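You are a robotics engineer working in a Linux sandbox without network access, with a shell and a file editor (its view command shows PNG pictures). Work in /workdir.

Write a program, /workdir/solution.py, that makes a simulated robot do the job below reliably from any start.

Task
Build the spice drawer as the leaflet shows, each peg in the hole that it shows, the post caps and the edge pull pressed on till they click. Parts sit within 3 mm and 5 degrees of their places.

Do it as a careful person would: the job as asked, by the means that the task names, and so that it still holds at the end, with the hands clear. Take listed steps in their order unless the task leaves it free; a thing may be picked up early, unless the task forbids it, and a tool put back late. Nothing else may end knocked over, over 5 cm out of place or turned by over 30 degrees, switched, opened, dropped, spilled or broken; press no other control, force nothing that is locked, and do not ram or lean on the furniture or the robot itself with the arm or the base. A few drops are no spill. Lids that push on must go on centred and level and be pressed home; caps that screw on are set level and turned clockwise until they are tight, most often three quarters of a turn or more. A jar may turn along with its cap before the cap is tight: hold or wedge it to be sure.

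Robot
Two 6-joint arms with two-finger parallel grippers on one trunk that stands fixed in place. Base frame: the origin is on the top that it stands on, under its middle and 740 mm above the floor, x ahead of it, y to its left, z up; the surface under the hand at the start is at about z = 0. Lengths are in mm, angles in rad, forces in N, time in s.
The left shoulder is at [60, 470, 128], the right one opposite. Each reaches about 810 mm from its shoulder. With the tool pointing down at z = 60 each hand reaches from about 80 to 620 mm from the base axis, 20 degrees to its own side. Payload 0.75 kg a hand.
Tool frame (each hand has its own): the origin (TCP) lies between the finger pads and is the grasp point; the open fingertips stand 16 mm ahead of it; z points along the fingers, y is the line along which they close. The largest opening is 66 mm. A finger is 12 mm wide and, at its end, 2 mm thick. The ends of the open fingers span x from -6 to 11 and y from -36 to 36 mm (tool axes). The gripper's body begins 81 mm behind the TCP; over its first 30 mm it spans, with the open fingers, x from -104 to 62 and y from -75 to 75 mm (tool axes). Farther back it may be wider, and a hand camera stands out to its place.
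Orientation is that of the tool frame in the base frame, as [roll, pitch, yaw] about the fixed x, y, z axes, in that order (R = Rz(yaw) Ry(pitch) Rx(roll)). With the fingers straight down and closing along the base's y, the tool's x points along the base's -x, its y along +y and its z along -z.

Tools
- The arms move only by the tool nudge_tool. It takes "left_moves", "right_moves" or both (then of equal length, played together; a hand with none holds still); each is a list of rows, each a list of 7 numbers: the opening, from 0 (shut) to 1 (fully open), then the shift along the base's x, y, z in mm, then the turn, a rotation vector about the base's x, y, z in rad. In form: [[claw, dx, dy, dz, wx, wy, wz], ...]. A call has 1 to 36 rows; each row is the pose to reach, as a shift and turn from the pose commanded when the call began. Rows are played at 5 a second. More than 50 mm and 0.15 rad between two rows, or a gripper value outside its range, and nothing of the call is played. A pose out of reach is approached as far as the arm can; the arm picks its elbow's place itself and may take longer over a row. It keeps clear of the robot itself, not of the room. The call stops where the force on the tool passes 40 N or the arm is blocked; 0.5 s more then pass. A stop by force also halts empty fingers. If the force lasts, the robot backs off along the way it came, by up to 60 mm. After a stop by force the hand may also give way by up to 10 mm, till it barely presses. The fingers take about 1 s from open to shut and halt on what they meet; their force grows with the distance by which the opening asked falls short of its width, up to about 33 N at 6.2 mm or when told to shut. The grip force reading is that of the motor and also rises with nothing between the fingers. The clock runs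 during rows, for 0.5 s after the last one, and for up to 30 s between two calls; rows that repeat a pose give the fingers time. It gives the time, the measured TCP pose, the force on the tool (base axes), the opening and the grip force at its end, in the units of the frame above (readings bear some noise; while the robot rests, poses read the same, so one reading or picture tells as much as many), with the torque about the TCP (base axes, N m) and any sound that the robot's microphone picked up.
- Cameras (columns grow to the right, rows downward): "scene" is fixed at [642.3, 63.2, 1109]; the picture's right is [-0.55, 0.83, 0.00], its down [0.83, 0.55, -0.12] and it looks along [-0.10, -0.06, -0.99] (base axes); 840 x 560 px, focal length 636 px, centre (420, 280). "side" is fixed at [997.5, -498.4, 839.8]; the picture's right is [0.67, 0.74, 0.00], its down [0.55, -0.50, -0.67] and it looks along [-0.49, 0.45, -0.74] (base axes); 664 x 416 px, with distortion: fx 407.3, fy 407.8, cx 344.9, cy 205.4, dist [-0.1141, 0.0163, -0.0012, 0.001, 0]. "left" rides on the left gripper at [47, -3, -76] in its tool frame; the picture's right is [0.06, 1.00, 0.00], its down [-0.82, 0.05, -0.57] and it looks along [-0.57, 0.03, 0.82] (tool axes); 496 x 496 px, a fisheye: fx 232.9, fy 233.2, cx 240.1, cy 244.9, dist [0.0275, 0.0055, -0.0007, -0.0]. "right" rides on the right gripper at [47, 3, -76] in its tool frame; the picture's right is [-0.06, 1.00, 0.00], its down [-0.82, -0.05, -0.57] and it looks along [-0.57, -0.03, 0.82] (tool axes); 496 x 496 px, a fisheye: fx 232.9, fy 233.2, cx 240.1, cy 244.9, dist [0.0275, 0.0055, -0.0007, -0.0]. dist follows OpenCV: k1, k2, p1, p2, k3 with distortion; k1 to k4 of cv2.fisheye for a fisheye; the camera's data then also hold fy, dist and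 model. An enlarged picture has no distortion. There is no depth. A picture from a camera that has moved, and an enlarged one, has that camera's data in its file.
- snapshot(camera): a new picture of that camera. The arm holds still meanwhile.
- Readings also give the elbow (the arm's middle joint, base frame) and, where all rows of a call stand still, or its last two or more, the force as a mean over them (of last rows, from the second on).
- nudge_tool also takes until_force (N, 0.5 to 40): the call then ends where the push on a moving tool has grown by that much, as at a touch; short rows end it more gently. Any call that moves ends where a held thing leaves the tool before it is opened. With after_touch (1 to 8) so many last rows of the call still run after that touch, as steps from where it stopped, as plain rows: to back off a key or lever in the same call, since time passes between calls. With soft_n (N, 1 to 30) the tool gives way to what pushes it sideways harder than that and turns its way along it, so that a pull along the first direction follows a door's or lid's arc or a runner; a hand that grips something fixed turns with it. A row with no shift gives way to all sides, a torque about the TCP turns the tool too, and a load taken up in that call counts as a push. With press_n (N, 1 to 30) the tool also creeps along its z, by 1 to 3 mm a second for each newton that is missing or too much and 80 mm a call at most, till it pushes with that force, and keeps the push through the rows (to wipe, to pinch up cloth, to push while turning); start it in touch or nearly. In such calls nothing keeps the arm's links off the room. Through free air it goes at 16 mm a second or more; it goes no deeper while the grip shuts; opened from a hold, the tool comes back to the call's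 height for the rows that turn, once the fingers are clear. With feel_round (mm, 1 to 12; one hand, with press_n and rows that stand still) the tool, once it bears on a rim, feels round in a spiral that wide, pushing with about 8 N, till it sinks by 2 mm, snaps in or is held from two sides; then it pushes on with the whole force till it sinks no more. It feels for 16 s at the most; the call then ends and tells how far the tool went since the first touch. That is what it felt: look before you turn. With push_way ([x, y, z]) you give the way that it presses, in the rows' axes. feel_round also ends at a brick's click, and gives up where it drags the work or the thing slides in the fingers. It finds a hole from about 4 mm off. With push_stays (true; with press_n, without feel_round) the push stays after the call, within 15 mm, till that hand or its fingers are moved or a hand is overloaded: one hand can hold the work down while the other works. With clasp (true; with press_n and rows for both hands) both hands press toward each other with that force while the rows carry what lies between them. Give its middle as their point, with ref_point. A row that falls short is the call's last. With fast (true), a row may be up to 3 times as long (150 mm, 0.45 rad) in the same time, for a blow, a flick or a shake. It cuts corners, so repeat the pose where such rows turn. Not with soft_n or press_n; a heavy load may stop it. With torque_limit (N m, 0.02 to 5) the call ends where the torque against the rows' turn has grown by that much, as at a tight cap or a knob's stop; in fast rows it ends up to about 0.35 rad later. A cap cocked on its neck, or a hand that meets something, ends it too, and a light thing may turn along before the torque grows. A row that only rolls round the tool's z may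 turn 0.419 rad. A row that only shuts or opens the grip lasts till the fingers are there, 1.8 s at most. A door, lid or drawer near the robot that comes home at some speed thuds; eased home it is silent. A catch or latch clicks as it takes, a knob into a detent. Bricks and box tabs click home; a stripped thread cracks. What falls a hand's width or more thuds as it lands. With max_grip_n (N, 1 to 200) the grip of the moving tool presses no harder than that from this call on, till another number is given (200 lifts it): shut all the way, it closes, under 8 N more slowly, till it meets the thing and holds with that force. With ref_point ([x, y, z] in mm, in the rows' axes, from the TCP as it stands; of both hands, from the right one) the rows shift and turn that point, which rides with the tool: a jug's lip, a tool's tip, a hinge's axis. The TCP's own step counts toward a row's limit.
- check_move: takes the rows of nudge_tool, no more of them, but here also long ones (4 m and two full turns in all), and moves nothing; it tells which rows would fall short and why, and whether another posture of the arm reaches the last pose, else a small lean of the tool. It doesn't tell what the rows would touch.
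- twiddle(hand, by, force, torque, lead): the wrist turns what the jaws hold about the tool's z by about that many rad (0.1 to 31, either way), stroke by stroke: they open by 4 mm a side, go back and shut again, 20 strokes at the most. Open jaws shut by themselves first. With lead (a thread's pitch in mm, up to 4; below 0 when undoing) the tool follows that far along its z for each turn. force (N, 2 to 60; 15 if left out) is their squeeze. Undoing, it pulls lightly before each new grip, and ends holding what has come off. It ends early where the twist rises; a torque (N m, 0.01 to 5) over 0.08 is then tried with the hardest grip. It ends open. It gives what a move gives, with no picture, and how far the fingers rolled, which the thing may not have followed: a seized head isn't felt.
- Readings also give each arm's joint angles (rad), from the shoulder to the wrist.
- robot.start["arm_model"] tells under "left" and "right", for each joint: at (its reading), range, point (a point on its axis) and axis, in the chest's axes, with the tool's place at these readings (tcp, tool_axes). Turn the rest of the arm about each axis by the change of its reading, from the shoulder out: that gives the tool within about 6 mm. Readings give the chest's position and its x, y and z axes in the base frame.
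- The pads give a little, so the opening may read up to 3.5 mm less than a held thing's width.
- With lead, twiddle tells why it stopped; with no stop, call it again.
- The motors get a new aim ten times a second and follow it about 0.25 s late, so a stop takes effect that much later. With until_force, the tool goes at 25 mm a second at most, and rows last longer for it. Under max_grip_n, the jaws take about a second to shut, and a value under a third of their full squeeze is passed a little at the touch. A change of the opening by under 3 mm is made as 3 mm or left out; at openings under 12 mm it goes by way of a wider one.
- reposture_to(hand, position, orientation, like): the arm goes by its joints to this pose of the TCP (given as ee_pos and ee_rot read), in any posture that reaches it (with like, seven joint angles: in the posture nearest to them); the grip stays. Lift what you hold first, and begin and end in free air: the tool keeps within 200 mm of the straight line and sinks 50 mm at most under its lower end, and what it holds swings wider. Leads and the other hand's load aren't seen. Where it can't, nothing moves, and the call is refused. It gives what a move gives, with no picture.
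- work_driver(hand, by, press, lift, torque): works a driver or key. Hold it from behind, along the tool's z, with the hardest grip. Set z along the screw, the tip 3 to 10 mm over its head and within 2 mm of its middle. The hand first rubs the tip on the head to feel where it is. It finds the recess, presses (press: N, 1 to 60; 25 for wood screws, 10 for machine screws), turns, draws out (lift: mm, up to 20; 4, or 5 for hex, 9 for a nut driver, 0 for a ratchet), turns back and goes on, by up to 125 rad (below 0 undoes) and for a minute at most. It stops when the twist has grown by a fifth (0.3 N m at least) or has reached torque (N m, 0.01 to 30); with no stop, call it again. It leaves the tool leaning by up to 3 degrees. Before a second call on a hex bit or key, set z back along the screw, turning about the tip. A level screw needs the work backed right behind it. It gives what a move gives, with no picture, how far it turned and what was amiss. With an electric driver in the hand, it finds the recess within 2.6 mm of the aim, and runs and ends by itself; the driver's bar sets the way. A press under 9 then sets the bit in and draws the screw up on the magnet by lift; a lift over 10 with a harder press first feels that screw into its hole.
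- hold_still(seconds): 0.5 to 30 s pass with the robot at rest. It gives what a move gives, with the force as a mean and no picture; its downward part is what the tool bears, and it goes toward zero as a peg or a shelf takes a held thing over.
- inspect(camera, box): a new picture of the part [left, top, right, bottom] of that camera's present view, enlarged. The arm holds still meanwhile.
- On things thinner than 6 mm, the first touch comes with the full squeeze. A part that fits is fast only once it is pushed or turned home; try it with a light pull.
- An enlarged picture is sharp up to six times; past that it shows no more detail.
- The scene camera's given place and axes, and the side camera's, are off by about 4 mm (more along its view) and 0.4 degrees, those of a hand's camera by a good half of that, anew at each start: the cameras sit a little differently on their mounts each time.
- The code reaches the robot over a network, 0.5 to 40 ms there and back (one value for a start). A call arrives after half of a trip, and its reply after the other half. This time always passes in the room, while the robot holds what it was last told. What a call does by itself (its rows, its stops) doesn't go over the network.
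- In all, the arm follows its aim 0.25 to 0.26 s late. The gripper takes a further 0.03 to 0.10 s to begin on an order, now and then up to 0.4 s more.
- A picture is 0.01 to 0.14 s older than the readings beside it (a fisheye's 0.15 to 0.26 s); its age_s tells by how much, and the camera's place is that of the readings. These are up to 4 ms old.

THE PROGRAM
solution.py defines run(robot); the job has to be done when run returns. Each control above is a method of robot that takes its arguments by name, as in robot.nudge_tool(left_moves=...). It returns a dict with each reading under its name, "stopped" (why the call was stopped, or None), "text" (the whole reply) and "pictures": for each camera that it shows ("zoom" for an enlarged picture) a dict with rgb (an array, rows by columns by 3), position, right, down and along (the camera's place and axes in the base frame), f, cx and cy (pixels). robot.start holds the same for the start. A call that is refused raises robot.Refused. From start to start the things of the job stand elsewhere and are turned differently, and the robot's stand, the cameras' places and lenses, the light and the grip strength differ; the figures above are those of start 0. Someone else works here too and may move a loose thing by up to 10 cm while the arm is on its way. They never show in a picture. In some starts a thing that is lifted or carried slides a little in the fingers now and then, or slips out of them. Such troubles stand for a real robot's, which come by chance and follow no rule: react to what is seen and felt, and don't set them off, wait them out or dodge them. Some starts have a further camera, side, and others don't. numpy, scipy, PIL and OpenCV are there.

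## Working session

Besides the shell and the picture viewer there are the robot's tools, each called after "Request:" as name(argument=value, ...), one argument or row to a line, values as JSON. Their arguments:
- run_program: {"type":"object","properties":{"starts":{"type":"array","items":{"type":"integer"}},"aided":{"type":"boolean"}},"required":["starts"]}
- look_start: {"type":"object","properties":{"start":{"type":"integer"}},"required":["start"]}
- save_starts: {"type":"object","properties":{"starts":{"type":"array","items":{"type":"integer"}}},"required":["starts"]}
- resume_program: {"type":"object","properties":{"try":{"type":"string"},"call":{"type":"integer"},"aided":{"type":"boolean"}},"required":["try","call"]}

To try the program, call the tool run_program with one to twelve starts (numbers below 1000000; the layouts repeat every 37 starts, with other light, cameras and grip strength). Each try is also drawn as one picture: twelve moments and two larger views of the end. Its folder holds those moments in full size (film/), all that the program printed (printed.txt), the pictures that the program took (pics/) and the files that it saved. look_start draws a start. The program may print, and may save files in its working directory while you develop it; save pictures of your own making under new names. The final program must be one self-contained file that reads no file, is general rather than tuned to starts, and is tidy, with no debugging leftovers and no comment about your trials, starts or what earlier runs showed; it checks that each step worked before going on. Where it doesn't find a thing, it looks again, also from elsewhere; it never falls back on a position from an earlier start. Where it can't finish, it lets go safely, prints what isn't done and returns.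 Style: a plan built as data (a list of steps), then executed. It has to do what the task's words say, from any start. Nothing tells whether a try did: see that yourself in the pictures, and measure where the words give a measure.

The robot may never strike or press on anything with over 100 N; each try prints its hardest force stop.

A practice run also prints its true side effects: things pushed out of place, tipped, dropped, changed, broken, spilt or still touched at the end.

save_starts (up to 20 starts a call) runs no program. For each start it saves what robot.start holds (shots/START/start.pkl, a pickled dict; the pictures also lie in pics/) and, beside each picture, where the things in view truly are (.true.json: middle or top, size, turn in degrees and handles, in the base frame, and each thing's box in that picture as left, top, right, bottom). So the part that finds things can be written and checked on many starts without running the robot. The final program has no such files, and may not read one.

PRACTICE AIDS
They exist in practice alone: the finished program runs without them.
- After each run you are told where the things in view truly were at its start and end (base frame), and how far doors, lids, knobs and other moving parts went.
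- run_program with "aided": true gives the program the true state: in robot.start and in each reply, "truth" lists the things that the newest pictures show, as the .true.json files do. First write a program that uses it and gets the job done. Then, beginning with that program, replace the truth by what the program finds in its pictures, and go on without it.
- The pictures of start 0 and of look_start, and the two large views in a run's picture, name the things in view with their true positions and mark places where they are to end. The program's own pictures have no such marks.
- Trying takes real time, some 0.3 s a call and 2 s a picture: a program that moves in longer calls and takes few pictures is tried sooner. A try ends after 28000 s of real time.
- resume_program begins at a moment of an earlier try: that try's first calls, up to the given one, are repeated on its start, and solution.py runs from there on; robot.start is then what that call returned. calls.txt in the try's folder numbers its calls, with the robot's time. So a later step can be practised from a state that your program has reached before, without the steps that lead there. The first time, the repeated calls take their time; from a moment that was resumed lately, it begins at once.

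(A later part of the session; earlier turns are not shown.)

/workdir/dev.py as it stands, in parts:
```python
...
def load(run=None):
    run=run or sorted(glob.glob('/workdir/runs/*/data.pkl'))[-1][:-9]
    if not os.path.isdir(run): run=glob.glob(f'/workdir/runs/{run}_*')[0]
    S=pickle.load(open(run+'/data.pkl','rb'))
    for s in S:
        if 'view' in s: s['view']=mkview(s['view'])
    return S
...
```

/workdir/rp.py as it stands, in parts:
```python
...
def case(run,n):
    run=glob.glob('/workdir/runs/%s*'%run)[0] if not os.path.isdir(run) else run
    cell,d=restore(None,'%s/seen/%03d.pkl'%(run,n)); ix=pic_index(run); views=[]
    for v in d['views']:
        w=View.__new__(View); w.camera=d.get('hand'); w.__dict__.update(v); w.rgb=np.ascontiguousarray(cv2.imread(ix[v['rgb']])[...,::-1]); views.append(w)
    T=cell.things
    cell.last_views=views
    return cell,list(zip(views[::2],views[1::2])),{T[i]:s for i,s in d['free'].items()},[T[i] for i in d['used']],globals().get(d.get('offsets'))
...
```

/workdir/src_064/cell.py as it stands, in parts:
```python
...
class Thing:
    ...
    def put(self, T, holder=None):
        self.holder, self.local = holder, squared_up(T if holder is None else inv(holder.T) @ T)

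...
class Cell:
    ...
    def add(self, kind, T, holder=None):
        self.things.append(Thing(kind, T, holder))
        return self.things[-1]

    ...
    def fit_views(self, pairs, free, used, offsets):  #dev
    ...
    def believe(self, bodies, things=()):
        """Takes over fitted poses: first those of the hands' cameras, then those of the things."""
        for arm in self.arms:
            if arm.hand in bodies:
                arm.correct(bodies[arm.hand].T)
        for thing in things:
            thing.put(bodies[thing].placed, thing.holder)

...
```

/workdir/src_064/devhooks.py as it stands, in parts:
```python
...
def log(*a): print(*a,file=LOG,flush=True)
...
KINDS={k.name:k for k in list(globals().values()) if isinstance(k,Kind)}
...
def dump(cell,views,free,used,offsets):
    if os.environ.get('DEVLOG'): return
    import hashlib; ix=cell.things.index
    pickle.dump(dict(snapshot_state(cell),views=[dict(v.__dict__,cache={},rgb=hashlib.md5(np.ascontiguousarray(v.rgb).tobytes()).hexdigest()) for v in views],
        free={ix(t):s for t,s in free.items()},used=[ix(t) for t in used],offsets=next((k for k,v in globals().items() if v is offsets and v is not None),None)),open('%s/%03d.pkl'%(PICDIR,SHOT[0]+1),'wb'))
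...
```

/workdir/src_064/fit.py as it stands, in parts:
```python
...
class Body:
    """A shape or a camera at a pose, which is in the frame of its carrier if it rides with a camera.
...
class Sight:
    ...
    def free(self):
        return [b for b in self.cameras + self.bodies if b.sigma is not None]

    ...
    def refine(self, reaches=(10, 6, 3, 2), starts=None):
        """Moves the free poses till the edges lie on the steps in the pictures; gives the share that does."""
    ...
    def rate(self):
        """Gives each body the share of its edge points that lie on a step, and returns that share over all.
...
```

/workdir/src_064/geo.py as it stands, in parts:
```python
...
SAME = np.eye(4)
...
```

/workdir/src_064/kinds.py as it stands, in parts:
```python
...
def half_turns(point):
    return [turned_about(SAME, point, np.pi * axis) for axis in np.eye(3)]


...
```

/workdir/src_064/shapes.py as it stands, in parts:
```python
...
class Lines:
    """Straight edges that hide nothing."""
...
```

View /workdir/v/a.jpg

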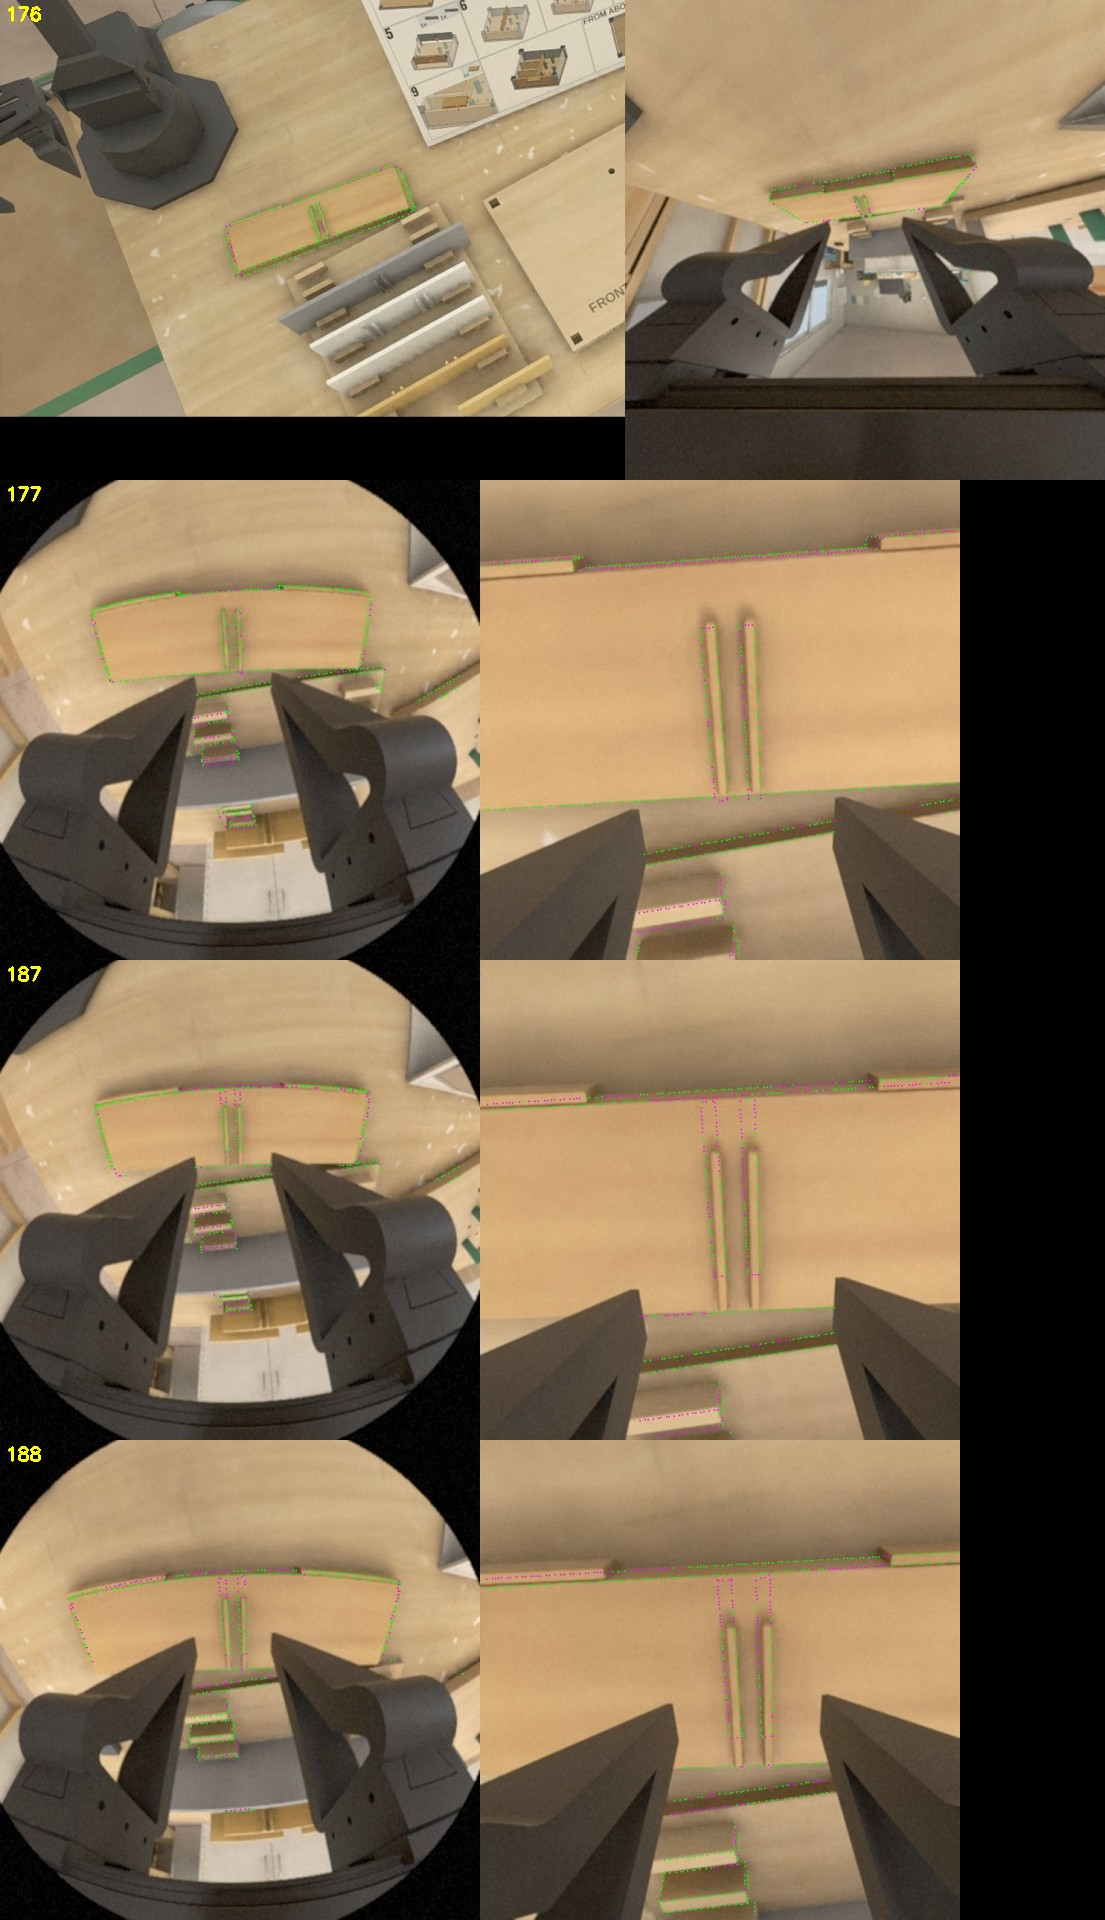

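```bash
cd /workdir && cat > t10.py <<'E'
from rp import *
import re
cs=[('064_start151',176,0),('064_start151',177,0),('064_start151',187,2),('064_start151',188,2),('060_start149',209,0),('060_start149',210,0),('060_start149',211,0)]
# held panels: first two-hand look of each ribbed kind
for f in sorted(glob.glob('runs/06[04]*/log.txt')):
    run=f[5:-8]; seen=set()
    if run=='064_start151': continue
    for m in re.finditer(r'#(\d+) hand [lr] [lr] .*?(oak|back|ribbed|long) (0\.\d+)/\d+ \[',open(f).read()):
        if m.group(2) not in seen and os.path.exists('runs/%s/seen/%03d.pkl'%(run,int(m.group(1)))):
            seen.add(m.group(2)); cs.append((run,int(m.group(1)),0))
pickle.dump(cs,open('/tmp/cs.pkl','wb')); print(len(cs))
for f in sorted(glob.glob('runs/0[56]*/log.txt')):
    t=open(f).read()
    n=len(re.findall(r'marks (oak|back|ribbed|long).*\[\S*\s*\S+\s+\S+\s+\S+\s+\S+\s*\]',t))
    if n: print(f[5:-8],n,len(glob.glob(f[:-7]+'seen/*.pkl')),len(glob.glob(f[:-7]+'pics/*.png')),end='; ')
E
./py t10.py
```

```text
87
056_start89 3 35 263; 056_start92 1 35 207; 056_start93 29 110 861; 056_start94 2 38 465; 056_start96 5 40 245; 056_start97 4 42 250; 056_start99 1 28 242; 057_start129 9 111 492; 057_start131 3 314 1270; 057_start133 5 194 778; 057_start134 3 188 740; 060_start149 2 213 857; 064_start151 3 322 1315; 
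```

```bash
cd /workdir && for r in 056_start89 056_start92 056_start94 056_start96 056_start97 056_start99 057_start129 057_start131 057_start133 057_start134 060_start149; do echo "== $r"; grep -E "marks (oak|back|ribbed|long)|size up (oak|back|ribbed|long)|hand [lr] [a-z]{3,}.*(oak)" runs/$r/log.txt | cut -c1-150 | head -12; done
```

```text
== 056_start89
  marks ribbed side panel [18.7 -3.8 21.7 -1.3]
  #189 size up ribbed 0.77/417 [-0.5 -0.1 -0.5  1.  -0.9 -0.1] err[-2.   4.5  0.9]
  marks ribbed side panel [ 36.2 -17.8   4.6  -5.9]
  marks ribbed side panel [136.    6.4  41.2   2.2]
== 056_start92
  marks oak front panel [24.2 -3.5 15.3 -0. ]
  #34 size up oak 0.80/499 [-0.2 -0.1 -1.2 -0.  -0.6 -0. ] err[ 1.2 -5.2  1.6]
== 056_start94
  marks oak front panel [ -0.  -13.    1.1 -13.1]
  #34 size up oak 0.82/423 [-0.2 -0.2  1.6  1.6 -0.3 -0. ] err[ 8.3  4.8 -0.7]
  marks long divider [ 8.6 -4.2  3.7 -2.7]
== 056_start96
  marks oak front panel [-0.  14.1  1.9 14.6]
  #33 size up oak 0.87/502 [-0.1  0.2  2.3 -0.1 -0.1  0. ] err[ -7.4 -10.5  -1.3]
  marks back panel [-0.  -1.8 -0.2  0.1]
  #152 size up back 0.85/392 [ -2.8   3.3   0.1  11.1 -34.4  -5.1] err[-11.2  -6.4   4.7]
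  marks back panel [-9.2 10.5 -4.8 11.8]
  marks back panel [17.8  5.3 13.7 -4.6]
  marks back panel [51.4  5.1 40.1 -0. ]
== 056_start97
  marks oak front panel [21.1 -3.  14.4 -0. ]
  #35 size up oak 0.87/422 [ 0.1  0.1 -0.6  0.1  0.4 -0. ] err[-2.5  5.7  0.8]
  marks long divider [ 9.2 -1.9 11.  -4.6]
  #162 size up long 0.83/388 [ 0.7 -0.4  1.8  0.3  0.6  0. ] err[-3.  5. -1.]
  marks long divider [ 55.6  -0.5  21.4 -10.1]
  marks long divider [ 15.5 -37.8   7.7 -29.5]
== 056_start99
  marks ribbed side panel [  2.4 -46.   -0.  -47.7]
  #116 size up ribbed 0.91/385 [ -0.4   0.1 -16.2   3.1   1.4  -0.4] err[ 4.2 -8.8 -0.3]
== 057_start129
  marks oak front panel [-0.  12.8 -1.9 20.2]
  #164 size up oak 0.82/490 [-0.2 -0.2 -1.6 -0.2 -0.9 -0.2] err[ 0.8 -5.9  1.8]
  marks oak front panel [ 24.2  -9.8  18.5 -14.5]
  marks oak front panel [  8.9  -6.6   8.4 -13.4]
  marks oak front panel [  5.5  -5.3  11.1 -14.8]
  marks oak front panel [  7.7  -7.9   6.9 -13.4]
  marks oak front panel [  5.3  -7.2   8.9 -14.4]
  marks oak front panel [ 10.7  -6.4  11.6 -13.2]
  marks oak front panel [  7.   -6.5   2.2 -13.7]
  marks oak front panel [  7.   -7.1   8.9 -12.5]
== 057_start131
  marks oak front panel [ -0.  -10.3  -0.3  -9.8]
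  #162 size up oak 0.85/446 [ 0.1  0.2 -1.1  0.3  0.3 -0. ] err[0.8 6.7 1.8]
  #163 hand r drawer 0.78/24 oak 0.86/475 [ 0.3  0.2 -0.  -0.5  0.1  0.2] err[-0.4  6.6  0.8] camr [ 0.3  0.9 -2.7  0.   0.1  0.1]
  marks oak front panel [  5.4 -14.6  11.   -8.4]
  #164 hand r drawer 0.32/1 oak 0.82/502 [ 0.4  0.5 -0.  -0.1  0.  -0.2] err[-1.   6.8  0.8] camr [-1.   0.6  0.4  0.5 -0.   0.3]
  marks oak front panel [ 41.5 -10.1  55.5 -14. ]
== 057_start133
  marks oak front panel [-0.  11.9 -0.  12.5]
  #160 size up oak 0.83/492 [-0.1 -0.1 -0.5 -0.8 -0.6 -0.1] err[-1.   5.1  2. ]
  marks oak front panel [ 6.2 -6.2 16.2 -3.4]
  #171 hand r drawer 0.73/51 oak 0.73/461 [-0.1  1.8  0.  -0.4 -0.  -0. ] err[-2.2  7.  -1.1] camr [ 0.1  0.8 -0.8 -0.   0.4 -0. ]
  marks oak front panel [ 10.7 -13.3  24.5 -20.8]
  marks oak front panel [ 7.7 -6.3 16.5 -3.5]
  marks oak front panel [84.9 -3.2 23.4 -0.5]
== 057_start134
  marks oak front panel [ 0.6  9.1 -0.5 11.9]
  #159 size up oak 0.85/400 [-0.  -0.1 -0.8 -0.4 -0.1 -0.1] err[-0.9 -2.4  1.7]
  #160 hand r drawer 0.80/19 oak 0.90/432 [ 0.   0.2 -0.  -0.  -0.   0.1] err[-0.7 -2.6  0.9] camr [-0.3  0.3 -1.2  0.3 -0.1  0.2]
  marks oak front panel [15.2 -6.4  5.5 -9.1]
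  #161 hand r drawer 0.99/1 oak 0.87/448 [-0.2  0.2 -0.  -0.  -0.1 -0.1] err[-0.7 -2.2  0.9] camr [ 0.3 -1.1 -0.5 -0.7  0.3 -0.2]
  marks oak front panel [ 54.9 -12.9  18.6 -23.3]
== 060_start149
  marks oak front panel [27.8 -0.  18.4  1.9]
  #209 size up oak 0.85/489 [-0.1  0.1  3.4  0.2 -1.2 -0.3] err[ 1.5  3.5 -0.9]
  #210 hand r drawer 0.64/25 oak 0.69/799 [-0.7  0.1 -0.1 -0.5  0.1  0.1] err[0.9 3.6 0.6] camr [ 1.7  0.2 -2.7 -0.1 -0.5 -0.2]
  marks oak front panel [118.5   4.9  68.2  -0. ]
  #211 hand r drawer 0.93/5 oak 0.71/809 [-0.4 -0.  -0.1  0.   0.1  0.1] err[0.5 3.6 0.5] camr [-0.5 -0.5 -0.7 -0.1  0.  -0.1]
  marks oak front panel [ 70.9 -11.2]
```

```bash
cd /workdir && cat > t11.py <<'E'
from rp import *
out=[]
for r in '056_start89 056_start92 056_start94 056_start96 056_start97 056_start99 057_start129 057_start131 057_start133 057_start134 060_start149 064_start151'.split():
    for p in sorted(glob.glob('runs/%s/seen/*.pkl'%r)):
        d=pickle.load(open(p,'rb'))
        for i in d['free']:
            name,T,h,fit=d['things'][i]
            if KINDS[name].long and KINDS[name].marks and not isinstance(h,str) and not fit and abs(T[2,2])<0.9: out.append((r,int(p[-7:-4]),name[:4],round(T[2,2],2),round(T[2,1],2)))
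for o in out: print(o)
E
./py t11.py | head -60
```

```text
('056_start96', 153, 'back', np.float64(0.82), np.float64(0.57))
('056_start96', 164, 'back', np.float64(0.82), np.float64(-0.57))
('056_start96', 165, 'back', np.float64(0.82), np.float64(-0.57))
('056_start99', 116, 'ribb', np.float64(0.01), np.float64(-1.0))
('060_start149', 209, 'oak ', np.float64(-0.02), np.float64(1.0))
('060_start149', 210, 'oak ', np.float64(-0.01), np.float64(1.0))
('060_start149', 211, 'oak ', np.float64(-0.0), np.float64(1.0))
('064_start151', 176, 'oak ', np.float64(-0.01), np.float64(1.0))
('064_start151', 177, 'oak ', np.float64(-0.01), np.float64(1.0))
('064_start151', 187, 'oak ', np.float64(0.01), np.float64(1.0))
('064_start151', 188, 'oak ', np.float64(0.01), np.float64(1.0))
```

```bash
cd /workdir && cat > t12.py <<'E'
from rp import *
cs=pickle.load(open('/tmp/cs.pkl','rb'))
def riblines(kind,z0,z1):
    return Lines([[(x,y,z) for z in (z0,z1)] for b in kind.marks.boxes for x in (b[0,0]-0.05,b[1,0]+0.05) for y in (b[0,1]+0.05,b[1,1]+0.05)])
def ev(cell,part,views):
    kind=part.kind; T=part.T; R=[]
    for turn in [SAME]+half_turns(kind.shape.middle*(0,0,1)):
        part.put(T@turn,part.holder)
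        sight,bodies=cell.sight(views)
        marks = Body(kind.marks, bodies[part].T, (0.5, 0.5, 0.5, 0.1, 0.1, 0.1), carrier=bodies[part].carrier)
        sight.bodies.append(marks); sight.refine((5,3)); r=[(marks.score-0.3)*marks.count]
        sight,bodies=cell.sight(views,{part:(1,1,1,0.3,0.3,0.3)})
        sight.refine((5,3)); b=bodies[part]; r.append((b.score-0.3)*b.count)
        b.used=False
        ms=[Body(riblines(kind,*z),b.T,carrier=b.carrier) for z in ((1,51),(1,15))]
        sight.bodies+=ms; sight.rate(); r+=[(m.score-0.3)*m.count for m in ms]
        R.append(r)
    part.put(T,part.holder)
    return np.array(R).T
a,b=int(sys.argv[1]),int(sys.argv[2])
for run,n,right in cs[a:b]:
    try: cell,pairs,free,used,offsets=case('runs/'+run,n)
    except Exception as e: print(run,n,e); continue
    part=[t for t in free if t.kind.long][0]
    if isinstance(free[part],np.ndarray): views=cell.last_views[:1]
    else:
        bodies=cell.fit_views(pairs,free,used,offsets); cell.believe(bodies,[part]); views=cell.last_views
    R=ev(cell,part,views)
    print(run[-3:],n,part.kind.name[:4],*[(r-r[right]).round().astype(int) for r in R],R[:,right].round())
E
sed -i 's/^np.set_printoptions.*/np.set_printoptions(precision=1, suppress=True, linewidth=200)/' rp.py
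(timeout 550 ./py t12.py 0 45 > /tmp/o1.txt 2>&1 &) ; timeout 550 ./py t12.py 45 90 > /tmp/o2.txt 2>&1; sleep 5; cat /tmp/o1.txt /tmp/o2.txt | sed 's/  */ /g' | cut -c1-150
```

```text
151 176 oak [ 0 -38 -20 -38] [ 0 -74 -55 -25] [ 0 -33 -16 -33] [ 0 -9 -13 -9] [ 38. 178. 33. 9.]
151 177 oak [ 0 -54 16 -54] [ 0 -229 -167 -96] [ 0 -154 -64 -154] [ 0 -33 -57 -33] [ 54. 379. 154. 33.]
151 187 oak [ -63 -101 0 -99] [ 56 -81 0 -3] [ -37 -125 0 -125] [-38 -19 0 -19] [101. 154. 125. 19.]
151 188 oak [ -26 -105 0 -103] [100 -83 0 36] [ -37 -124 0 -124] [-31 -16 0 -16] [105. 183. 124. 16.]
149 209 oak [ 0 -28 -12 -27] [ 0 -62 -48 -26] [ 0 -33 -14 -33] [ 0 -9 -13 -9] [ 28. 180. 33. 9.]
149 210 oak [ 0 -119 -53 -118] [ 0 -225 -167 -79] [ 0 -129 -52 -129] [ 0 -31 -54 -31] [118. 325. 129. 31.]
149 211 oak [ 0 -105 -45 -104] [ 0 -183 -129 -87] [ 0 -141 -61 -141] [ 0 -30 -55 -30] [104. 335. 141. 30.]
138 240 ribb [ 0 -126 -52 -123] [ 0 -116 -36 -106] [ 0 -106 -49 -96] [ 0 -20 -35 -13] [118. 405. 111. 19.]
138 308 oak [ 0 -90 -36 -80] [ 0 -184 -139 -72] [ 0 -78 -36 -74] [ 0 -17 -24 -11] [ 74. 390. 65. 11.]
138 320 back [ 0 -135 -67 -123] [ 0 -97 -56 -88] [ 0 -101 -43 -99] [ 0 -19 -26 -15] [125. 434. 96. 15.]
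138 336 long [ 0 -49 4 -51] [ 0 -73 2 -95] [ 0 -89 1 -72] [ 0 -27 0 -27] [ 1. 280. -0. -0.]
139 188 ribb [ 0 -115 -40 -91] [ 0 -139 -69 -138] [ 0 -98 -67 -98] [ 0 -33 -54 -34] [119. 614. 138. 42.]
139 219 oak [ 0 -69 -9 -67] [ 0 -171 -142 -46] [ 0 -90 -35 -84] [ 0 -24 -26 -17] [ 51. 407. 77. 17.]
139 231 back [ 0 -40 -19 -64] [ 0 -49 -25 -46] [ 0 -51 -2 -53] [ 0 -12 7 -5] [ 13. 419. 13. -0.]
139 245 long [ 0 -81 32 -80] [ 0 -62 -17 -68] [ 0 -172 -53 -171] [ 0 -44 -6 -45] [ 77. 335. 171. 44.]
140 164 ribb [ 0 -54 -59 -64] [ 0 -123 -59 -112] [ 0 -66 -48 -66] [ 0 -22 -47 -23] [ 67. 426. 71. 24.]
140 191 oak [ 0 -103 -47 -99] [ 0 -181 -147 -82] [ 0 -86 -34 -86] [ 0 -18 -25 -13] [ 88. 410. 75. 13.]
140 204 back [ 0 -71 -24 -70] [ 0 -37 -15 -36] [ 0 -25 -7 -25] [ 0 -4 -4 -4] [ 70. 365. 25. 4.]
140 218 long [ 0 -215 -139 -200] [ 0 -143 -52 -139] [ 0 -231 -53 -223] [ 0 -59 -20 -53] [205. 491. 224. 55.]
141 133 ribb [ 0 -27 -91 -30] [ 0 -119 -43 -100] [ 0 -93 -72 -90] [ 0 -24 -52 -31] [ 94. 431. 110. 31.]
141 159 oak [ 0 -67 -13 -64] [ 0 -281 -205 -107] [ 0 -96 -53 -97] [ 0 -28 -38 -24] [ 43. 391. 86. 23.]
141 171 back [ 0 -55 -17 -55] [ 0 -45 -13 -42] [ 0 -51 -21 -51] [ 0 -12 -17 -12] [ 55. 341. 51. 12.]
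141 183 long [ 0 -92 -13 -78] [ 0 -40 -18 -55] [ 0 -96 0 -116] [ 0 -23 1 -32] [ 10. 321. 5. -0.]
142 133 ribb [ 0 -28 -6 -12] [ 0 -118 -75 -110] [ 0 -86 -40 -77] [ 0 -29 -45 -31] [ 22. 425. 92. 31.]
142 159 oak [ 0 -42 -9 -40] [ 0 -143 -120 -58] [ 0 -66 -29 -63] [ 0 -17 -20 -11] [ 26. 400. 57. 10.]
142 172 back [ 0 -56 -12 -57] [ 0 -63 -16 -57] [ 0 -61 -18 -61] [ 0 -14 -16 -14] [ 57. 474. 61. 14.]
142 184 long [ 0 -58 -23 -60] [ 0 -30 -17 -47] [ 0 -114 -6 -113] [ 0 -28 -1 -28] [ 19. 299. 5. -1.]
144 150 ribb [ 0 -84 -40 -85] [ 0 -138 -60 -151] [ 0 -109 -61 -118] [ 0 -29 -46 -33] [ 90. 409. 107. 33.]
144 181 oak [ 0 -78 -37 -78] [ 0 -132 -77 -72] [ 0 -85 -21 -86] [ 0 -20 -22 -20] [ 78. 329. 86. 20.]
144 193 back [ 0 -26 9 -18] [ 0 -15 -13 -7] [ 0 -49 -5 -39] [ 0 -9 -4 0] [ -1. 317. 9. -0.]
144 218 long [ 0 -199 -141 -199] [ 0 -147 -96 -149] [ 0 -194 -74 -195] [ 0 -61 -32 -60] [193. 414. 192. 60.]
145 149 ribb [ 0 -65 -27 -62] [ 0 -175 -76 -167] [ 0 -92 -55 -81] [ 0 -24 -51 -27] [ 77. 580. 117. 32.]
145 175 oak [ 0 -45 -18 -40] [ 0 -201 -168 -77] [ 0 -73 -36 -75] [ 0 -17 -25 -17] [ 31. 394. 67. 16.]
145 187 back [ 0 -87 -1 -76] [ 0 -41 -2 -49] [ 0 -48 -1 -62] [ 0 -1 2 -11] [ 44. 453. 13. 1.]
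145 199 long [ 0 -110 0 -79] [ 0 -42 -22 -58] [ 0 -128 -4 -116] [ 0 -30 8 -30] [ 46. 338. 17. 1.]
146 144 ribb [ 0 -54 -3 -59] [ 0 -155 -86 -152] [ 0 -176 -86 -169] [ 0 -40 -58 -37] [ 55. 450. 171. 37.]
146 174 oak [ 0 -29 -6 -40] [ 0 -193 -129 -79] [ 0 -96 -28 -92] [ 0 -27 -31 -22] [ 27. 498. 81. 22.]
146 188 back [ 0 -26 4 -24] [ 0 -68 -29 -63] [ 0 -53 -14 -50] [ 0 -19 -26 -18] [ 22. 432. 49. 17.]
146 202 long [ 0 -203 -125 -198] [ 0 -117 -9 -108] [ 0 -181 -25 -180] [ 0 -48 1 -46] [198. 385. 179. 47.]
147 163 ribb [ 0 -13 -25 47] [ 0 -121 -68 -112] [ 0 -95 -72 -93] [ 0 -20 -49 -28] [ 52. 572. 133. 35.]
147 190 oak [ 0 -78 -45 -81] [ 0 -207 -158 -66] [ 0 -96 -34 -91] [ 0 -26 -26 -19] [ 61. 455. 84. 19.]
147 202 back [ 0 -42 -13 -24] [ 0 -46 -27 -45] [ 0 -70 -3 -61] [ 0 -17 5 -7] [ 3. 362. 24. 3.]
147 219 long [ 0 -154 -67 -152] [ 0 -140 8 -144] [ 0 -188 -59 -189] [ 0 -57 -23 -56] [151. 356. 188. 57.]
148 141 ribb [ 0 4 -76 5] [ 0 -132 -84 -126] [ 0 -105 -82 -107] [ 0 -26 -56 -34] [124. 582. 144. 40.]
148 167 oak [ 0 -49 -14 -38] [ 0 -144 -116 -61] [ 0 -63 -27 -59] [ 0 -18 -19 -11] [ 26. 375. 51. 12.]
148 180 back [ 0 -86 -30 -103] [ 0 -25 104 -32] [ 0 -56 -2 -68] [ 0 -8 4 -18] [ 62. 357. 27. 8.]
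148 194 long [ 0 -179 -105 -176] [ 0 -114 -41 -113] [ 0 -195 -39 -194] [ 0 -62 -25 -60] [173. 354. 191. 60.]
149 184 ribb [ 0 -56 -22 -61] [ 0 -113 -61 -115] [ 0 -127 -71 -132] [ 0 -30 -57 -33] [ 63. 480. 132. 33.]
149 216 oak [ 0 -86 -33 -82] [ 0 -202 -169 -77] [ 0 -90 -39 -83] [ 0 -22 -26 -18] [ 71. 462. 79. 18.]
149 228 back [ 0 -17 16 -18] [ 0 -28 -19 -24] [ 0 -50 3 -46] [ 0 -13 6 -8] [ -3. 438. 10. -0.]
149 249 long [ 0 -152 -85 -157] [ 0 -144 -50 -148] [ 0 -191 -69 -194] [ 0 -60 -29 -61] [154. 466. 192. 61.]
150 168 ribb [ 0 70 -27 77] [ 0 -72 -60 -74] [ 0 -32 -47 -35] [ 0 -11 -48 -19] [ 59. 609. 76. 23.]
150 197 oak [ 0 -134 -97 -132] [ 0 -223 -162 -90] [ 0 -116 -56 -114] [ 0 -32 -37 -24] [118. 418. 105. 23.]
150 209 back [ 0 -69 -24 -75] [ 0 -33 -20 -33] [ 0 -64 -5 -58] [ 0 -17 1 -11] [ 32. 428. 12. 3.]
150 225 long [ 0 -223 -76 -219] [ 0 -130 -26 -129] [ 0 -165 14 -165] [ 0 -40 24 -38] [220. 397. 162. 38.]
152 192 ribb [ 0 -72 -20 -78] [ 0 -149 -70 -147] [ 0 -163 -80 -164] [ 0 -49 -75 -50] [ 76. 520. 163. 50.]
152 222 oak [ 0 -45 -17 -52] [ 0 -259 -192 -75] [ 0 -111 -38 -104] [ 0 -28 -32 -23] [ 36. 504. 96. 22.]
152 234 back [ 0 -21 4 -34] [ 0 -47 2 -50] [ 0 -45 -1 -42] [ 0 -14 -1 -5] [ -4. 295. -4. -0.]
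152 259 long [ 0 -225 -141 -224] [ 0 -136 -10 -130] [ 0 -203 -63 -201] [ 0 -58 -20 -57] [226. 381. 201. 57.]
153 175 ribb [ 0 -22 -61 -65] [ 0 -101 -61 -89] [ 0 -47 -50 -44] [ 0 -12 -44 -17] [ 60. 464. 64. 22.]
153 204 oak [ 0 -80 -30 -73] [ 0 -220 -173 -59] [ 0 -84 -34 -79] [ 0 -23 -25 -15] [ 56. 442. 71. 15.]
153 216 back [ 0 -32 -9 -39] [ 0 -46 -8 -48] [ 0 -36 -12 -38] [ 0 -11 -11 -12] [ 39. 384. 38. 12.]
153 236 long [ 0 -121 -7 -86] [ 0 -45 -7 -61] [ 0 -122 -2 -108] [ 0 -31 1 -29] [ 16. 292. 6. -0.]
155 205 ribb [ 0 49 -52 47] [ 0 -132 -79 -139] [ 0 -146 -83 -147] [ 0 -37 -65 -43] [ 71. 637. 178. 47.]
155 248 oak [ 0 -47 -19 -38] [ 0 -130 -87 -99] [ 0 -93 -41 -91] [ 0 -21 -30 -17] [ 31. 358. 87. 17.]
155 260 back [ 0 -53 -11 -82] [ 0 -28 -20 -43] [ 0 -58 5 -59] [ 0 -14 7 -9] [ 22. 469. 7. -0.]
155 277 long [ 0 -184 -102 -187] [ 0 -132 -33 -140] [ 0 -194 -80 -197] [ 0 -54 -23 -51] [185. 391. 194. 53.]
156 160 ribb [ 0 -153 -126 -162] [ 0 -139 -68 -140] [ 0 -140 -69 -142] [ 0 -35 -52 -35] [147. 475. 135. 34.]
156 187 oak [ 0 -57 -21 -54] [ 0 -271 -204 -99] [ 0 -108 -38 -105] [ 0 -28 -28 -22] [ 36. 417. 99. 23.]
156 199 back [ 0 -56 -17 -59] [ 0 -45 -21 -50] [ 0 -65 -25 -66] [ 0 -17 -19 -18] [ 59. 394. 66. 18.]
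156 213 long [ 0 -93 -8 -54] [ 0 -52 -8 -61] [ 0 -108 2 -98] [ 0 -33 4 -25] [ 16. 345. -0. -0.]
157 208 ribb [ 0 -136 -67 -143] [ 0 -127 -55 -128] [ 0 -129 -71 -133] [ 0 -33 -53 -34] [132. 481. 128. 34.]
157 235 oak [ 0 -49 -12 -41] [ 0 -193 -204 -90] [ 0 -105 -44 -105] [ 0 -28 -38 -23] [ 33. 439. 95. 23.]
157 248 back [ 0 -26 56 -62] [ 0 -31 22 -33] [ 0 -41 6 -53] [ 0 -1 11 -9] [ 10. 430. 7. -0.]
157 268 long [ 0 -141 -32 -152] [ 0 -188 -93 -189] [ 0 -96 -84 -100] [ 0 -44 -19 -33] [129. 466. 123. 47.]
158 209 ribb [ 0 -171 -88 -162] [ 0 -173 -60 -168] [ 0 -184 -74 -173] [ 0 -43 -57 -41] [170. 459. 187. 44.]
158 236 oak [ 0 -40 -26 -42] [ 0 -143 -98 -75] [ 0 -83 -40 -79] [ 0 -24 -26 -16] [ 28. 384. 73. 16.]
158 248 back [ 0 -42 -18 -40] [ 0 -43 -13 -50] [ 0 -57 -2 -54] [ 0 -11 3 -8] [ 21. 277. 10. -0.]
158 262 long [ 0 -165 -73 -165] [ 0 -150 -38 -146] [ 0 -173 -59 -174] [ 0 -47 -12 -47] [164. 389. 172. 47.]
159 147 ribb [ 0 -36 -28 -29] [ 0 -110 -33 -112] [ 0 -109 -63 -106] [ 0 -35 -58 -34] [ 33. 408. 104. 34.]
159 176 oak [ 0 -66 22 -57] [ 0 -228 -173 -93] [ 0 -119 -45 -117] [ 0 -31 -35 -26] [ 45. 488. 105. 25.]
159 188 back [ 0 -30 0 -40] [ 0 -8 4 -8] [ 0 -40 0 -50] [ 0 0 0 -9] [ -0. 337. -0. -0.]
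159 209 long [ 0 -124 -35 -73] [ 0 -58 -28 -35] [ 0 -120 -19 -107] [ 0 -24 1 -34] [ 39. 292. 24. 2.]
161 156 ribb [ 0 -8 -106 -10] [ 0 -248 -177 -253] [ 0 -75 -71 -106] [ 0 -20 -56 -38] [142. 623. 130. 38.]
161 183 oak [ 0 -22 11 -20] [ 0 -159 -120 -60] [ 0 -66 -25 -58] [ 0 -22 -22 -13] [ 4. 395. 53. 14.]
161 195 back [ 0 -45 34 -47] [ 0 -115 0 -128] [ 0 -45 0 -59] [ 0 -4 8 -14] [ 10. 409. 15. 3.]
161 210 long [ 0 -59 -21 -74] [ 0 -100 -34 -91] [ 0 -118 -22 -131] [ 0 -36 -4 -27] [ 14. 304. 14. -0.]
```

```bash
cd /workdir && cat > t13.py <<'E'
from rp import *
import re
name=sys.argv[1]; cs=[]
for f in sorted(glob.glob('runs/06[04]*/log.txt')):
    run=f[5:-8]; t=open(f).read()
    pat=r'route .*\n(?:.*miss.*\n)*  #(\d+) hand [lr] (?![lr] ).*?%s (0\.\d+)/\d+ \['%name if sys.argv[2]=='1' else r'watch .*\n(?:.*miss.*\n)*  #(\d+) hand [lr] [lr] .*?%s (0\.\d+)/\d+ \['%name
    ms=[int(m.group(1)) for m in re.finditer(pat,t)]
    if ms: cs.append((run,ms[len(cs)%len(ms)]))
def ev(cell,part,views):
    kind=part.kind; T=part.T; R=[]
    for turn in [SAME,*kind.twins]:
        part.put(T@turn,part.holder)
        sight,bodies=cell.sight(views)
        marks = Body(kind.marks, bodies[part].T, (0.5, 0.5, 0.5, 0.1, 0.1, 0.1), carrier=bodies[part].carrier)
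        sight.bodies.append(marks); sight.refine((5,3)); r=[(marks.score-0.5)*marks.count]
        sight,bodies=cell.sight(views,{part:(1,1,1,0.3,0.3,0.3)})
        sight.refine((5,3)); b=bodies[part]
        m=Body(kind.marks,b.T,carrier=b.carrier)
        sight.bodies+=[m]; sight.rate(); r+=[(m.score-0.3)*m.count,(m.score-0.5)*m.count]
        R.append(r)
    part.put(T,part.holder)
    return np.array(R).T
for run,n in cs[:14]:
    try: cell,pairs,free,used,offsets=case('runs/'+run,n)
    except Exception as e: print(run,n,e); continue
    part=list(free)[0]
    try: bodies=cell.fit_views(pairs,free,used,offsets)
    except Trouble: continue
    cell.believe(bodies,[part]); views=cell.last_views
    R=ev(cell,part,views)
    print(run[-3:],n,part.kind.name[:4],*[(r-r[0]).round().astype(int)[1:] for r in R],R[:,0].round())
E
( ./py t13.py post 1; ./py t13.py post 2 ) > /tmp/o1.txt 2>&1 & ( ./py t13.py cap 1; ./py t13.py edge 1 ) > /tmp/o2.txt 2>&1; wait; cat /tmp/o1.txt /tmp/o2.txt | sed 's/  */ /g' | cut -c1-150
```

```text
138 166 post [-83 -83 -3] [-119 -119 -5] [-81 -81 -3] [ 83. 119. 81.]
139 146 post [-61 -61 -1] [-94 -94 -2] [-61 -61 -1] [61. 94. 61.]
140 133 post [-99 -99 -2] [-140 -140 -3] [-98 -98 -2] [ 99. 140. 98.]
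141 122 post [ -3 -53 -55] [ -1 -36 -36] [ -2 -56 -56] [4. 6. 3.]
142 90 post [-91 -91 -1] [-128 -128 -2] [-90 -90 -1] [ 91. 128. 90.]
144 120 post [-67 -67 -2] [-101 -101 -3] [-67 -67 -2] [ 67. 101. 67.]
145 126 post [-92 -92 -2] [-130 -130 -3] [-91 -91 -2] [ 92. 130. 91.]
146 133 post [-53 -58 -3] [-34 -40 -4] [-53 -59 -3] [6. 8. 6.]
147 143 post [ 1 -45 -45] [ 1 -79 -79] [ 0 -47 -47] [45. 79. 47.]
148 112 post [-84 -84 -1] [-120 -120 -2] [-84 -84 -1] [ 84. 120. 84.]
149 162 post [-23 -25 0] [-13 -14 1] [-23 -25 0] [-0. -0. -0.]
150 157 post [ -2 -45 -48] [ -1 -31 -30] [ -2 -49 -49] [2. 3. 1.]
151 106 post [-77 -77 -2] [-113 -113 -3] [-74 -74 -2] [ 77. 113. 74.]
152 134 post [-82 -82 -1] [-117 -117 -3] [-79 -79 -2] [ 82. 117. 79.]
138 170 post [ -92 -146 -17] [ -95 -151 -34] [-105 -145 -17] [ 64. 102. 63.]
139 148 post [ 13 -13 -12] [ -9 -42 -43] [ 1 -16 -27] [ 48. 113. 65.]
140 137 post [ -69 -135 -64] [ -65 -155 -76] [ -70 -137 -53] [ 77. 126. 78.]
141 124 post [ -4 -130 -70] [ -24 -127 -72] [ -15 -139 -96] [30. 68. 38.]
142 94 post [ -96 -153 -50] [ -97 -164 -46] [-104 -154 -28] [ 77. 119. 78.]
144 122 post [-44 -80 -21] [ -90 -132 -43] [-59 -85 -27] [ 80. 132. 85.]
145 130 post [ -48 -120 -22] [ -87 -178 -67] [ -94 -166 -46] [ 45. 133. 90.]
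146 135 post [-142 -150 -8] [-127 -131 -4] [-141 -151 -8] [52. 75. 52.]
147 127 post [ -98 -166 -49] [-103 -177 -42] [-111 -163 -20] [ 78. 124. 76.]
148 114 post [-62 -90 -21] [-103 -147 -45] [-67 -94 -28] [ 90. 147. 94.]
149 166 post [ 8 -24 -46] [ 13 -37 -58] [ 21 -11 -40] [ 78. 115. 65.]
150 159 post [ -6 -124 -63] [ -23 -143 -98] [ -15 -149 -112] [37. 92. 62.]
151 110 post [-63 -73 -5] [-82 -93 -32] [-63 -57 -15] [ 73. 141. 83.]
152 136 post [ -6 -36 -5] [-41 -76 -43] [-23 -43 -27] [ 62. 133. 79.]
138 38 cap [-11] [-16] [-30] [-0. -0. -0.]
139 37 cap [-21] [-18] [-34] [-0. -0. -0.]
140 34 cap [-12] [-4] [-18] [-0. -0. -0.]
141 37 cap [-37] [-21] [-37] [-0. -0. -0.]
142 233 cap [-17] [-20] [-35] [-0. -0. -0.]
143 34 cap [-10] [5] [-8] [-0. -0. -0.]
144 281 cap [-7] [-10] [-24] [-0. -0. -0.]
145 286 cap [-10] [-15] [-29] [-0. -0. -0.]
146 31 cap [-19] [-4] [-17] [-0. -0. -0.]
147 33 cap [-21] [-1] [-15] [-0. -0. -0.]
148 32 cap [-6] [-7] [-20] [-0. -0. -0.]
149 45 cap [-5] [1] [-12] [-0. -0. -0.]
150 43 cap [-32] [-17] [-34] [-0. -0. -0.]
151 305 cap [-11] [-1] [-14] [-0. -0. -0.]
138 418 edge [ -35 -64 -100] [ -19 -116 -115] [ -35 -117 -101] [60. 90. 59.]
140 296 edge [-13 -34 -27] [-10 -34 -29] [-14 -47 -34] [ 9. 18. 9.]
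142 261 edge [-11 -18 -20] [-12 -16 -19] [-12 -21 -18] [ 9. 15. 9.]
144 294 edge [-18 -26 -35] [-14 -27 -27] [-18 -32 -24] [16. 20. 10.]
145 293 edge [-13 -23 -23] [-11 -21 -21] [-13 -27 -23] [10. 16. 10.]
147 295 edge [-18 -35 -33] [-19 -33 -29] [-23 -37 -29] [15. 23. 14.]
148 273 edge [-12 -36 -21] [ -9 -25 -15] [-14 -38 -15] [ 9. 12. 3.]
149 329 edge [-16 -28 -27] [-13 -36 -29] [-17 -48 -33] [10. 20. 11.]
150 304 edge [-13 -14 -31] [ -8 -25 -19] [-13 -30 -19] [ 4. 10. 3.]
151 344 edge [-27 -27 -38] [-17 -41 -41] [-29 -53 -40] [16. 32. 18.]
152 352 edge [-17 -35 -33] [-13 -36 -33] [-17 -49 -38] [14. 22. 13.]
153 342 edge [-37 -47 -59] [-22 -32 -50] [-38 -47 -50] [18. 26. 10.]
155 354 edge [-13 -21 -27] [ -5 -27 -26] [-10 -32 -26] [14. 17. 10.]
156 290 edge [-11 -10 -17] [-13 -18 -16] [-13 -18 -16] [ 7. 12. 6.]
```

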